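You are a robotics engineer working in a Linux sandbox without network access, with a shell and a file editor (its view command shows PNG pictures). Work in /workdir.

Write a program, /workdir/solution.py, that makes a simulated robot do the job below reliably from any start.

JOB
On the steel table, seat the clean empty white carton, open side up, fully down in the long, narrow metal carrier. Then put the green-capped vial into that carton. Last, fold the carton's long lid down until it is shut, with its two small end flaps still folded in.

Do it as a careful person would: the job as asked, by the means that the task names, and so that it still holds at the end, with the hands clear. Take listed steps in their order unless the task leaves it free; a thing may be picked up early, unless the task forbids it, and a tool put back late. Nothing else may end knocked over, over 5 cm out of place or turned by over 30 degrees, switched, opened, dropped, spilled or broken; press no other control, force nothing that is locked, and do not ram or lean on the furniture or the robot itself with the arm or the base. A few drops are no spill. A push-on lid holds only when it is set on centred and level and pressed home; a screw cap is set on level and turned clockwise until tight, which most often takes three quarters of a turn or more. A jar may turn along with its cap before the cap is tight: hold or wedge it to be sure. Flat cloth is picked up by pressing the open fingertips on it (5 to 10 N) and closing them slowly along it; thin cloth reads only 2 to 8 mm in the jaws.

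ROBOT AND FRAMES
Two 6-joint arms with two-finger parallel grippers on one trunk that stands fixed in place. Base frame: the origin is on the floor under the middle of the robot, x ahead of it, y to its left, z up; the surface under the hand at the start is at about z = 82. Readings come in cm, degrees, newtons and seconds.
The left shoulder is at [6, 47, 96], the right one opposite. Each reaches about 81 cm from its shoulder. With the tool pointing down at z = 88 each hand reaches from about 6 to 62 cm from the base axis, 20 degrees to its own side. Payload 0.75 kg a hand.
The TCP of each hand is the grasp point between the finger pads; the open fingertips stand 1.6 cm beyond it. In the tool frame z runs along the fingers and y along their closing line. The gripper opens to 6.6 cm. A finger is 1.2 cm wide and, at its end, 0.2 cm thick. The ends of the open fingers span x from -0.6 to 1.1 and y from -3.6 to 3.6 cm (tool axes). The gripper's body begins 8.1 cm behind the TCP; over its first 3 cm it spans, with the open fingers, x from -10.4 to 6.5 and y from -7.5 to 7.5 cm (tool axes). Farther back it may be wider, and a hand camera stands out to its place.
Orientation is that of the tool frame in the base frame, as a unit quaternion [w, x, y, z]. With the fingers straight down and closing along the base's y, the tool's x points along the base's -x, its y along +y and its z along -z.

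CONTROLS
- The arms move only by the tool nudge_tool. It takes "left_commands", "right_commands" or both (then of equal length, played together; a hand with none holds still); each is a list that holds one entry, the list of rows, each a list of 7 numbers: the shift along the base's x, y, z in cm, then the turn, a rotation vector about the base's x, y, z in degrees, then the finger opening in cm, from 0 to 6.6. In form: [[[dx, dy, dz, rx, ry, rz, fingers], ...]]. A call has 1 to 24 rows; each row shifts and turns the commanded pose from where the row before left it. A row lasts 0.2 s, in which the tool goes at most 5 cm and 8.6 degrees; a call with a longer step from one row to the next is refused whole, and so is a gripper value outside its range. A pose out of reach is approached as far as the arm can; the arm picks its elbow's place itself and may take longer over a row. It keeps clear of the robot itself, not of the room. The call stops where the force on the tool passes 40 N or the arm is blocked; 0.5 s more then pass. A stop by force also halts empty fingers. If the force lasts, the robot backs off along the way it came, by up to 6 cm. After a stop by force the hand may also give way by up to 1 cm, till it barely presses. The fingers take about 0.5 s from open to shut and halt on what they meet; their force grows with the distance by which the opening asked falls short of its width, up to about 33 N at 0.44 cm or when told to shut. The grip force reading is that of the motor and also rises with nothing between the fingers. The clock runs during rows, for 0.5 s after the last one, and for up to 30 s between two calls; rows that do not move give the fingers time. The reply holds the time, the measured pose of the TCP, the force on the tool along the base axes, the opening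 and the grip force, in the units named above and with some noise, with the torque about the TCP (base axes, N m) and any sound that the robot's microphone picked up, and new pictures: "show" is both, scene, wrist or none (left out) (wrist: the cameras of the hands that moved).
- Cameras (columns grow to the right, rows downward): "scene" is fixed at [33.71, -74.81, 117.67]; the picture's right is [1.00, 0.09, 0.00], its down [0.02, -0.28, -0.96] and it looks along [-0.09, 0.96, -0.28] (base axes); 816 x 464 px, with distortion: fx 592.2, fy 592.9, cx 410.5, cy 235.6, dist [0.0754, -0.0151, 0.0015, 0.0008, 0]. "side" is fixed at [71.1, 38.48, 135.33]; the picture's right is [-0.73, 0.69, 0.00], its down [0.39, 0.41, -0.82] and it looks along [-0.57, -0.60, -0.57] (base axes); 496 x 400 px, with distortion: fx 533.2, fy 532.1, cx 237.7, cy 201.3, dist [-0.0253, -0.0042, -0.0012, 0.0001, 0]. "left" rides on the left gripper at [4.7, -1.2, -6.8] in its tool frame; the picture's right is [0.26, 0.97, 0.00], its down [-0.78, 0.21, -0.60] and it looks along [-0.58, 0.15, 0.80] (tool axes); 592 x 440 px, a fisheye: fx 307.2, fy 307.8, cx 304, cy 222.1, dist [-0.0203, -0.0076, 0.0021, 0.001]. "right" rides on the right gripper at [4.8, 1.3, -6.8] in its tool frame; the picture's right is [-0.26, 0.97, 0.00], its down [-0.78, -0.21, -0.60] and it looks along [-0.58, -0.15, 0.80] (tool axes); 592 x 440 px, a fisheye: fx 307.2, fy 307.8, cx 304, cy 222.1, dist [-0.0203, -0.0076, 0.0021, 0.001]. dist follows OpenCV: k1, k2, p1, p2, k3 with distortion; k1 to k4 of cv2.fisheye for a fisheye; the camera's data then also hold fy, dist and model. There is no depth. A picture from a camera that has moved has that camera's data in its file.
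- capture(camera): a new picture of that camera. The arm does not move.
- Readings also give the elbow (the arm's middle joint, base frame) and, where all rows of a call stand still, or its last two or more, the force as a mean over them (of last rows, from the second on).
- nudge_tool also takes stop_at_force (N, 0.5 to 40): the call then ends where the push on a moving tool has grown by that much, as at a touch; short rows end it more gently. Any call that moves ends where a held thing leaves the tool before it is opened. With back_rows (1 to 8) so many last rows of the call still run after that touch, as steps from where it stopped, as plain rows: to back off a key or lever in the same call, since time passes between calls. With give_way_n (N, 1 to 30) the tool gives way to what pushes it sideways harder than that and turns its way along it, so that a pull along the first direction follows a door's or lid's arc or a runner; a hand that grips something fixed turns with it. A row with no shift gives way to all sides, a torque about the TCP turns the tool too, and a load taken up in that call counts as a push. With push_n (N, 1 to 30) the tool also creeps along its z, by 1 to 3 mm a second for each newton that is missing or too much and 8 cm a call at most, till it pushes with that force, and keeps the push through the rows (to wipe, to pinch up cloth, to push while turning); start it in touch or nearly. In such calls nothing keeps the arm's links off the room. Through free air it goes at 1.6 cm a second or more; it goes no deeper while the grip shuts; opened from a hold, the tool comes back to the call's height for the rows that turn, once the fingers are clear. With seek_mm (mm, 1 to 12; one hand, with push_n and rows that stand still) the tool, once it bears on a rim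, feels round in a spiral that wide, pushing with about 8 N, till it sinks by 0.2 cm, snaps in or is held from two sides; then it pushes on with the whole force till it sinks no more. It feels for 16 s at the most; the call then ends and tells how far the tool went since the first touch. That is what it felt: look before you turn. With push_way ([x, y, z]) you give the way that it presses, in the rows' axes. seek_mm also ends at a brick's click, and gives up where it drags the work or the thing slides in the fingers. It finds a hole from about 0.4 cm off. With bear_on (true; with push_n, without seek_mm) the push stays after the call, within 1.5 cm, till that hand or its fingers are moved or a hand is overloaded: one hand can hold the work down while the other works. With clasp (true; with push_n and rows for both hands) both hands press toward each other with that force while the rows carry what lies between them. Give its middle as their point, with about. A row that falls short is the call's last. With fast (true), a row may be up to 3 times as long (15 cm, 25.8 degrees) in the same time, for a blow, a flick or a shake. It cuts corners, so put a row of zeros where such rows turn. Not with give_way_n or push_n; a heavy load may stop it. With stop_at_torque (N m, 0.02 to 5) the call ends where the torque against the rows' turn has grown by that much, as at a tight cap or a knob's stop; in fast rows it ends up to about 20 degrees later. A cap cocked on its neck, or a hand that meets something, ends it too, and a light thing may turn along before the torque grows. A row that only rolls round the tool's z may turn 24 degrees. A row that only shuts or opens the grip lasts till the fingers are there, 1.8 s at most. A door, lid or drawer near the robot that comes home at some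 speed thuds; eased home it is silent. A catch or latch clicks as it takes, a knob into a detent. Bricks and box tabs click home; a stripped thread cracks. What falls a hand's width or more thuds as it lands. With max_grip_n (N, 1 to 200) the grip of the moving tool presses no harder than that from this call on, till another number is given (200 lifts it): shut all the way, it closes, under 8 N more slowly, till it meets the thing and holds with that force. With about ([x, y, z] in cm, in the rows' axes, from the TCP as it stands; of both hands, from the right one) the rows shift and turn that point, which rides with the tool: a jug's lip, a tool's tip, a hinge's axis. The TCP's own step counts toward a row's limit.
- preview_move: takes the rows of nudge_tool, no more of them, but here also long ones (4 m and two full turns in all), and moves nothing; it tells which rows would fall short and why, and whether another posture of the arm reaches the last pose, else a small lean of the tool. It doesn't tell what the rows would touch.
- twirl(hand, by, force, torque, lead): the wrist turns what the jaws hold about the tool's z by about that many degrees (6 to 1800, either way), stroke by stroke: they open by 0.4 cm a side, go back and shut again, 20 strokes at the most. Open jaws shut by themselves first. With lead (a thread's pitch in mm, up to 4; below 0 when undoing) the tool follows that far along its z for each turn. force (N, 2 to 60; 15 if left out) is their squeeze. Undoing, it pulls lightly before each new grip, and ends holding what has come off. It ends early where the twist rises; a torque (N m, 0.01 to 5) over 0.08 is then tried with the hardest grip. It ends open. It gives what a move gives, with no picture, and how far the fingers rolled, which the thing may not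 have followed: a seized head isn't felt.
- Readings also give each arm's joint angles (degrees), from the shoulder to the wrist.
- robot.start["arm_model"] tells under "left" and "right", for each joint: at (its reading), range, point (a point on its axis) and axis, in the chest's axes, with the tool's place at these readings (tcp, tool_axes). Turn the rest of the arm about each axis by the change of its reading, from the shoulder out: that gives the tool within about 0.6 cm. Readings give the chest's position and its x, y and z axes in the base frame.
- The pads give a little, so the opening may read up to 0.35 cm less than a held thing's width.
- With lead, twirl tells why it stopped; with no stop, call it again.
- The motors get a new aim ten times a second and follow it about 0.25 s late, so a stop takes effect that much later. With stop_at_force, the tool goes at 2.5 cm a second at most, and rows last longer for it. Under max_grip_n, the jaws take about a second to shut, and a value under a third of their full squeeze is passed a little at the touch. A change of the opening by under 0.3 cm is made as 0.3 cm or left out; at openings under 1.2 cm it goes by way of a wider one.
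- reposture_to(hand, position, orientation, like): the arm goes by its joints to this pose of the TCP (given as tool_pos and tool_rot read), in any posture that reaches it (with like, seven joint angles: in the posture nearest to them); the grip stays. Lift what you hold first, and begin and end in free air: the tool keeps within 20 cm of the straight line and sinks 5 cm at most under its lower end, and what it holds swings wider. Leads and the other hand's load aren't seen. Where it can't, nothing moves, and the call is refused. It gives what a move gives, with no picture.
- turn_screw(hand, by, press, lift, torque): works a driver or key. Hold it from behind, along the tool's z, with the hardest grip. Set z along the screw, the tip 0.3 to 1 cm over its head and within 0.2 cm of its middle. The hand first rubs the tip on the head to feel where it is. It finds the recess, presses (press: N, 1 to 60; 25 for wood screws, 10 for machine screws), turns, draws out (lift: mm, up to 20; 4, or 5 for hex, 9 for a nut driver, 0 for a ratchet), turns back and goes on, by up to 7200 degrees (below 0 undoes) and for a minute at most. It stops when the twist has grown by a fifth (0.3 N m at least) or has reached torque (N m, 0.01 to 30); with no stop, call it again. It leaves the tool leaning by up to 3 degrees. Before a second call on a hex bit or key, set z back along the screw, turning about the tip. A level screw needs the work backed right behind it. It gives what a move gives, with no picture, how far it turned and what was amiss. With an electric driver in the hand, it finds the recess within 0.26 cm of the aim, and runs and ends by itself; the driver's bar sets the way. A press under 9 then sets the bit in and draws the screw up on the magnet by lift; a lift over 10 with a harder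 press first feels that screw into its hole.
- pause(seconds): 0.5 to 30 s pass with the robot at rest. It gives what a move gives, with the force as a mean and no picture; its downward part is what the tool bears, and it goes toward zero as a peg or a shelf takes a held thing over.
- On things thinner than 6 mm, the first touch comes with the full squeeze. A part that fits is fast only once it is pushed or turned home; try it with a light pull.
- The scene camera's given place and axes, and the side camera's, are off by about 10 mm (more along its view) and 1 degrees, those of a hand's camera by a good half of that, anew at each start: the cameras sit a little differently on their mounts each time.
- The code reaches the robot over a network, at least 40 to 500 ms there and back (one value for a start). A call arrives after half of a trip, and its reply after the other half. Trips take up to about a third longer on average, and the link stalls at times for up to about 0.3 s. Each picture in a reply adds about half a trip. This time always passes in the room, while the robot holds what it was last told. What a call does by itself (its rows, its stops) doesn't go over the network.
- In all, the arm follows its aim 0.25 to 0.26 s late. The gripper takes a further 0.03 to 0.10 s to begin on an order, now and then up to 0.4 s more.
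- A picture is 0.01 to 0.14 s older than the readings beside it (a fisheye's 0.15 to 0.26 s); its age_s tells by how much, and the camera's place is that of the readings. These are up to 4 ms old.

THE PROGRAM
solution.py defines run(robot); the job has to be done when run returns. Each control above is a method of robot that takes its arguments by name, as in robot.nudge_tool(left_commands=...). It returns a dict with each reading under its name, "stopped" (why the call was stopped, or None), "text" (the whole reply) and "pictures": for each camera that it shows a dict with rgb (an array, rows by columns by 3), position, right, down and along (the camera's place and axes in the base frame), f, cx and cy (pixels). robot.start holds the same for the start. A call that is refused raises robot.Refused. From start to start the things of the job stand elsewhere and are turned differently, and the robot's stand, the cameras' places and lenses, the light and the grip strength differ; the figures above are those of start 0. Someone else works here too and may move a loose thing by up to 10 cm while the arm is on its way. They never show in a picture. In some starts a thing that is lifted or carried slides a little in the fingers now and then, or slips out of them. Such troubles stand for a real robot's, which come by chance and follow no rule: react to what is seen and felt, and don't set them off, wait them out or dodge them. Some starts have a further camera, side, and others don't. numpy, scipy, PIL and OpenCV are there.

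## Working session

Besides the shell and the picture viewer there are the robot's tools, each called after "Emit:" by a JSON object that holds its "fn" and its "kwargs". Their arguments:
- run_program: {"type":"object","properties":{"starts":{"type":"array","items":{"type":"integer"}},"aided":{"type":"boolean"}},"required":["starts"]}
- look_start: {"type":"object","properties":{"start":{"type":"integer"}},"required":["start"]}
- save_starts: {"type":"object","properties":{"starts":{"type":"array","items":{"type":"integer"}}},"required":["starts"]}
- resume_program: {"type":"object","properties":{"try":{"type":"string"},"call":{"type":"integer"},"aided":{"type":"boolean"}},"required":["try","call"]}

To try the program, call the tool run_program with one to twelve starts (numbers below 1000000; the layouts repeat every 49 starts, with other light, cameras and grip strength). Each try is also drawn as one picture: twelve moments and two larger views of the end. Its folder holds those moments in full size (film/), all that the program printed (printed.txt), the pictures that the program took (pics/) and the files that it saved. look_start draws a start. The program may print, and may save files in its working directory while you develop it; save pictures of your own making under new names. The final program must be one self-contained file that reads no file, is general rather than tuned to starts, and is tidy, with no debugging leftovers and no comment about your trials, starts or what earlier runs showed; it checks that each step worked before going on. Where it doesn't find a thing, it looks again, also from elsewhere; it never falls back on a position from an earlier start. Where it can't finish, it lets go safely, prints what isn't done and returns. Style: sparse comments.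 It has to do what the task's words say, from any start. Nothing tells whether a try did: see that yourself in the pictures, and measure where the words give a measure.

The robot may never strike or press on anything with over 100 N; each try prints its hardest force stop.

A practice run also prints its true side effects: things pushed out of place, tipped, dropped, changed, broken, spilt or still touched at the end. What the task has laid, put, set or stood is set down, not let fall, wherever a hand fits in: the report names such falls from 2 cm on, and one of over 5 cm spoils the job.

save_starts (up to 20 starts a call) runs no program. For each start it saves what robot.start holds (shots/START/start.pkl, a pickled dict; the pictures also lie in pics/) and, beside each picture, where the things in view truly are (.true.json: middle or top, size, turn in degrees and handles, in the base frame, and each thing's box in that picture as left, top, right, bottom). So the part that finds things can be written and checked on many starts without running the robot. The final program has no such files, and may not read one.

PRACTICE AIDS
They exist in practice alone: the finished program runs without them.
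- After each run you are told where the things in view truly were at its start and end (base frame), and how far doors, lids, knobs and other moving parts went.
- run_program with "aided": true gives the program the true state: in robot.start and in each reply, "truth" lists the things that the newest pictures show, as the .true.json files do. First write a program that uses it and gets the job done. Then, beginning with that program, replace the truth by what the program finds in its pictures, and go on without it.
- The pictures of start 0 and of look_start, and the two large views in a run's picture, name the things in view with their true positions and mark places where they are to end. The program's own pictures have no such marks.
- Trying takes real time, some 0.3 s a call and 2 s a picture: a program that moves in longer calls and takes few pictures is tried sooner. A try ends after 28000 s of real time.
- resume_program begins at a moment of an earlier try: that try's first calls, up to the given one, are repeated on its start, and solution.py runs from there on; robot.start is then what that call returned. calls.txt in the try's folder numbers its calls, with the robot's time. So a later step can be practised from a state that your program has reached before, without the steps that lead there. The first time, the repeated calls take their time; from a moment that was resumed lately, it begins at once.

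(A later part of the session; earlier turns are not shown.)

View /tmp/chk044.png

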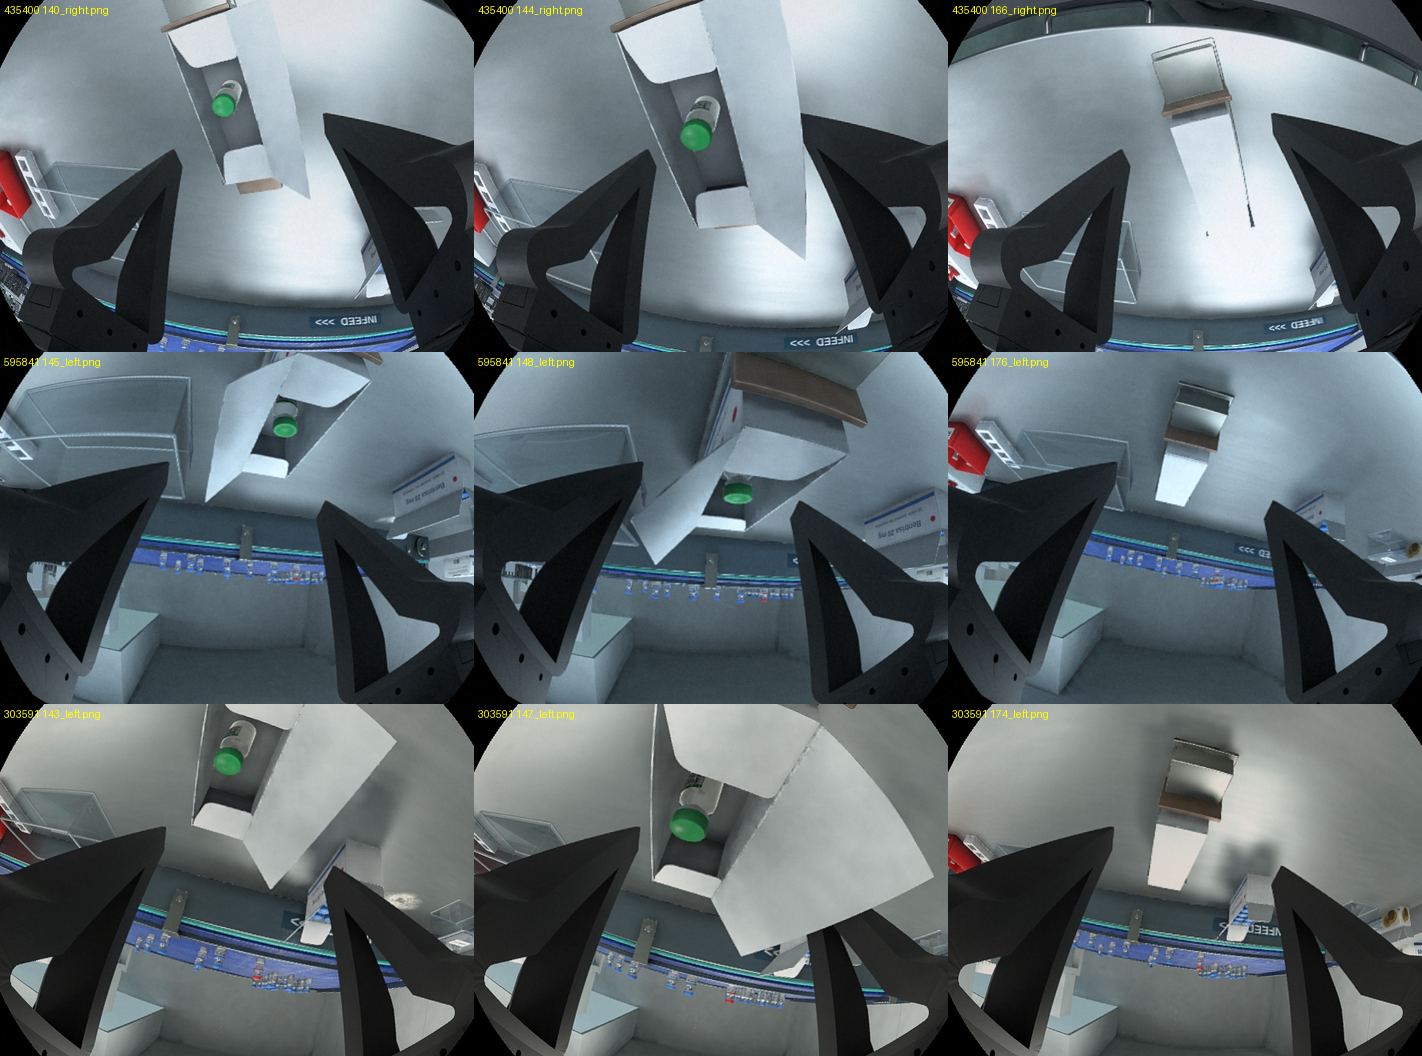

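```bash
cd /workdir; cmp solution.py runs/044_start71275/solution.py && cmp solution.py /tmp/final_v043.py && echo "same as tried"; python -m py_compile solution.py && echo compiles; grep -nE "open\(|np\.load|pickle|imread|imwrite|\.save\(|truth|INJECT|environ" solution.py; grep -nE "^(import|from) " solution.py; grep -nE "#" solution.py | head -40; grep -n "print(" solution.py; cat runs/043_*/printed.txt runs/044_*/printed.txt | sort | uniq -c
```

```text
same as tried
compiles
1:from collections import namedtuple
2:from contextlib import suppress
3:from dataclasses import dataclass
4:from functools import cache, cached_property
5:from itertools import chain, product
7:import cv2
8:import numpy as np
9:from numpy.linalg import inv, norm
10:from scipy.spatial.transform import Rotation
30:# ---------------------------------------------------------------- geometry
125:# ---------------------------------------------------------------- arms
314:# ---------------------------------------------------------------- shapes
320:TIPPED = {76: 120, -90: LID_OPEN}  # how far a carton rolls onto its back or front, and how its lid then stands
419:# ---------------------------------------------------------------- pictures
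657:# ---------------------------------------------------------------- colours
754:# ---------------------------------------------------------------- hands
757:# Cuts through a finger in the tool's frame: z, x from, x to, and how far its two faces lie out from the opening.
893:# ---------------------------------------------------------------- room to move
895:# Boxes in a thing's own frame: x from, x to, y from, y to, top.
918:# ---------------------------------------------------------------- grips and routes
1066:# ---------------------------------------------------------------- finding things
1443:# ---------------------------------------------------------------- the job
1480:    # -- holding things
1575:    # -- the carton
1666:    # -- the vial
1743:    # -- the lid
1804:    # -- the order of things
1705:                print("The vial was let go inside the carton and isn't to be seen anywhere else.")
1827:            print("Trouble in %s: %s." % (purpose, trouble))
1833:    print("Not done: %s." % ", ".join(left) if left else "The carton is seated, holds the vial and is shut.")
     24 The carton is seated, holds the vial and is shut.
```

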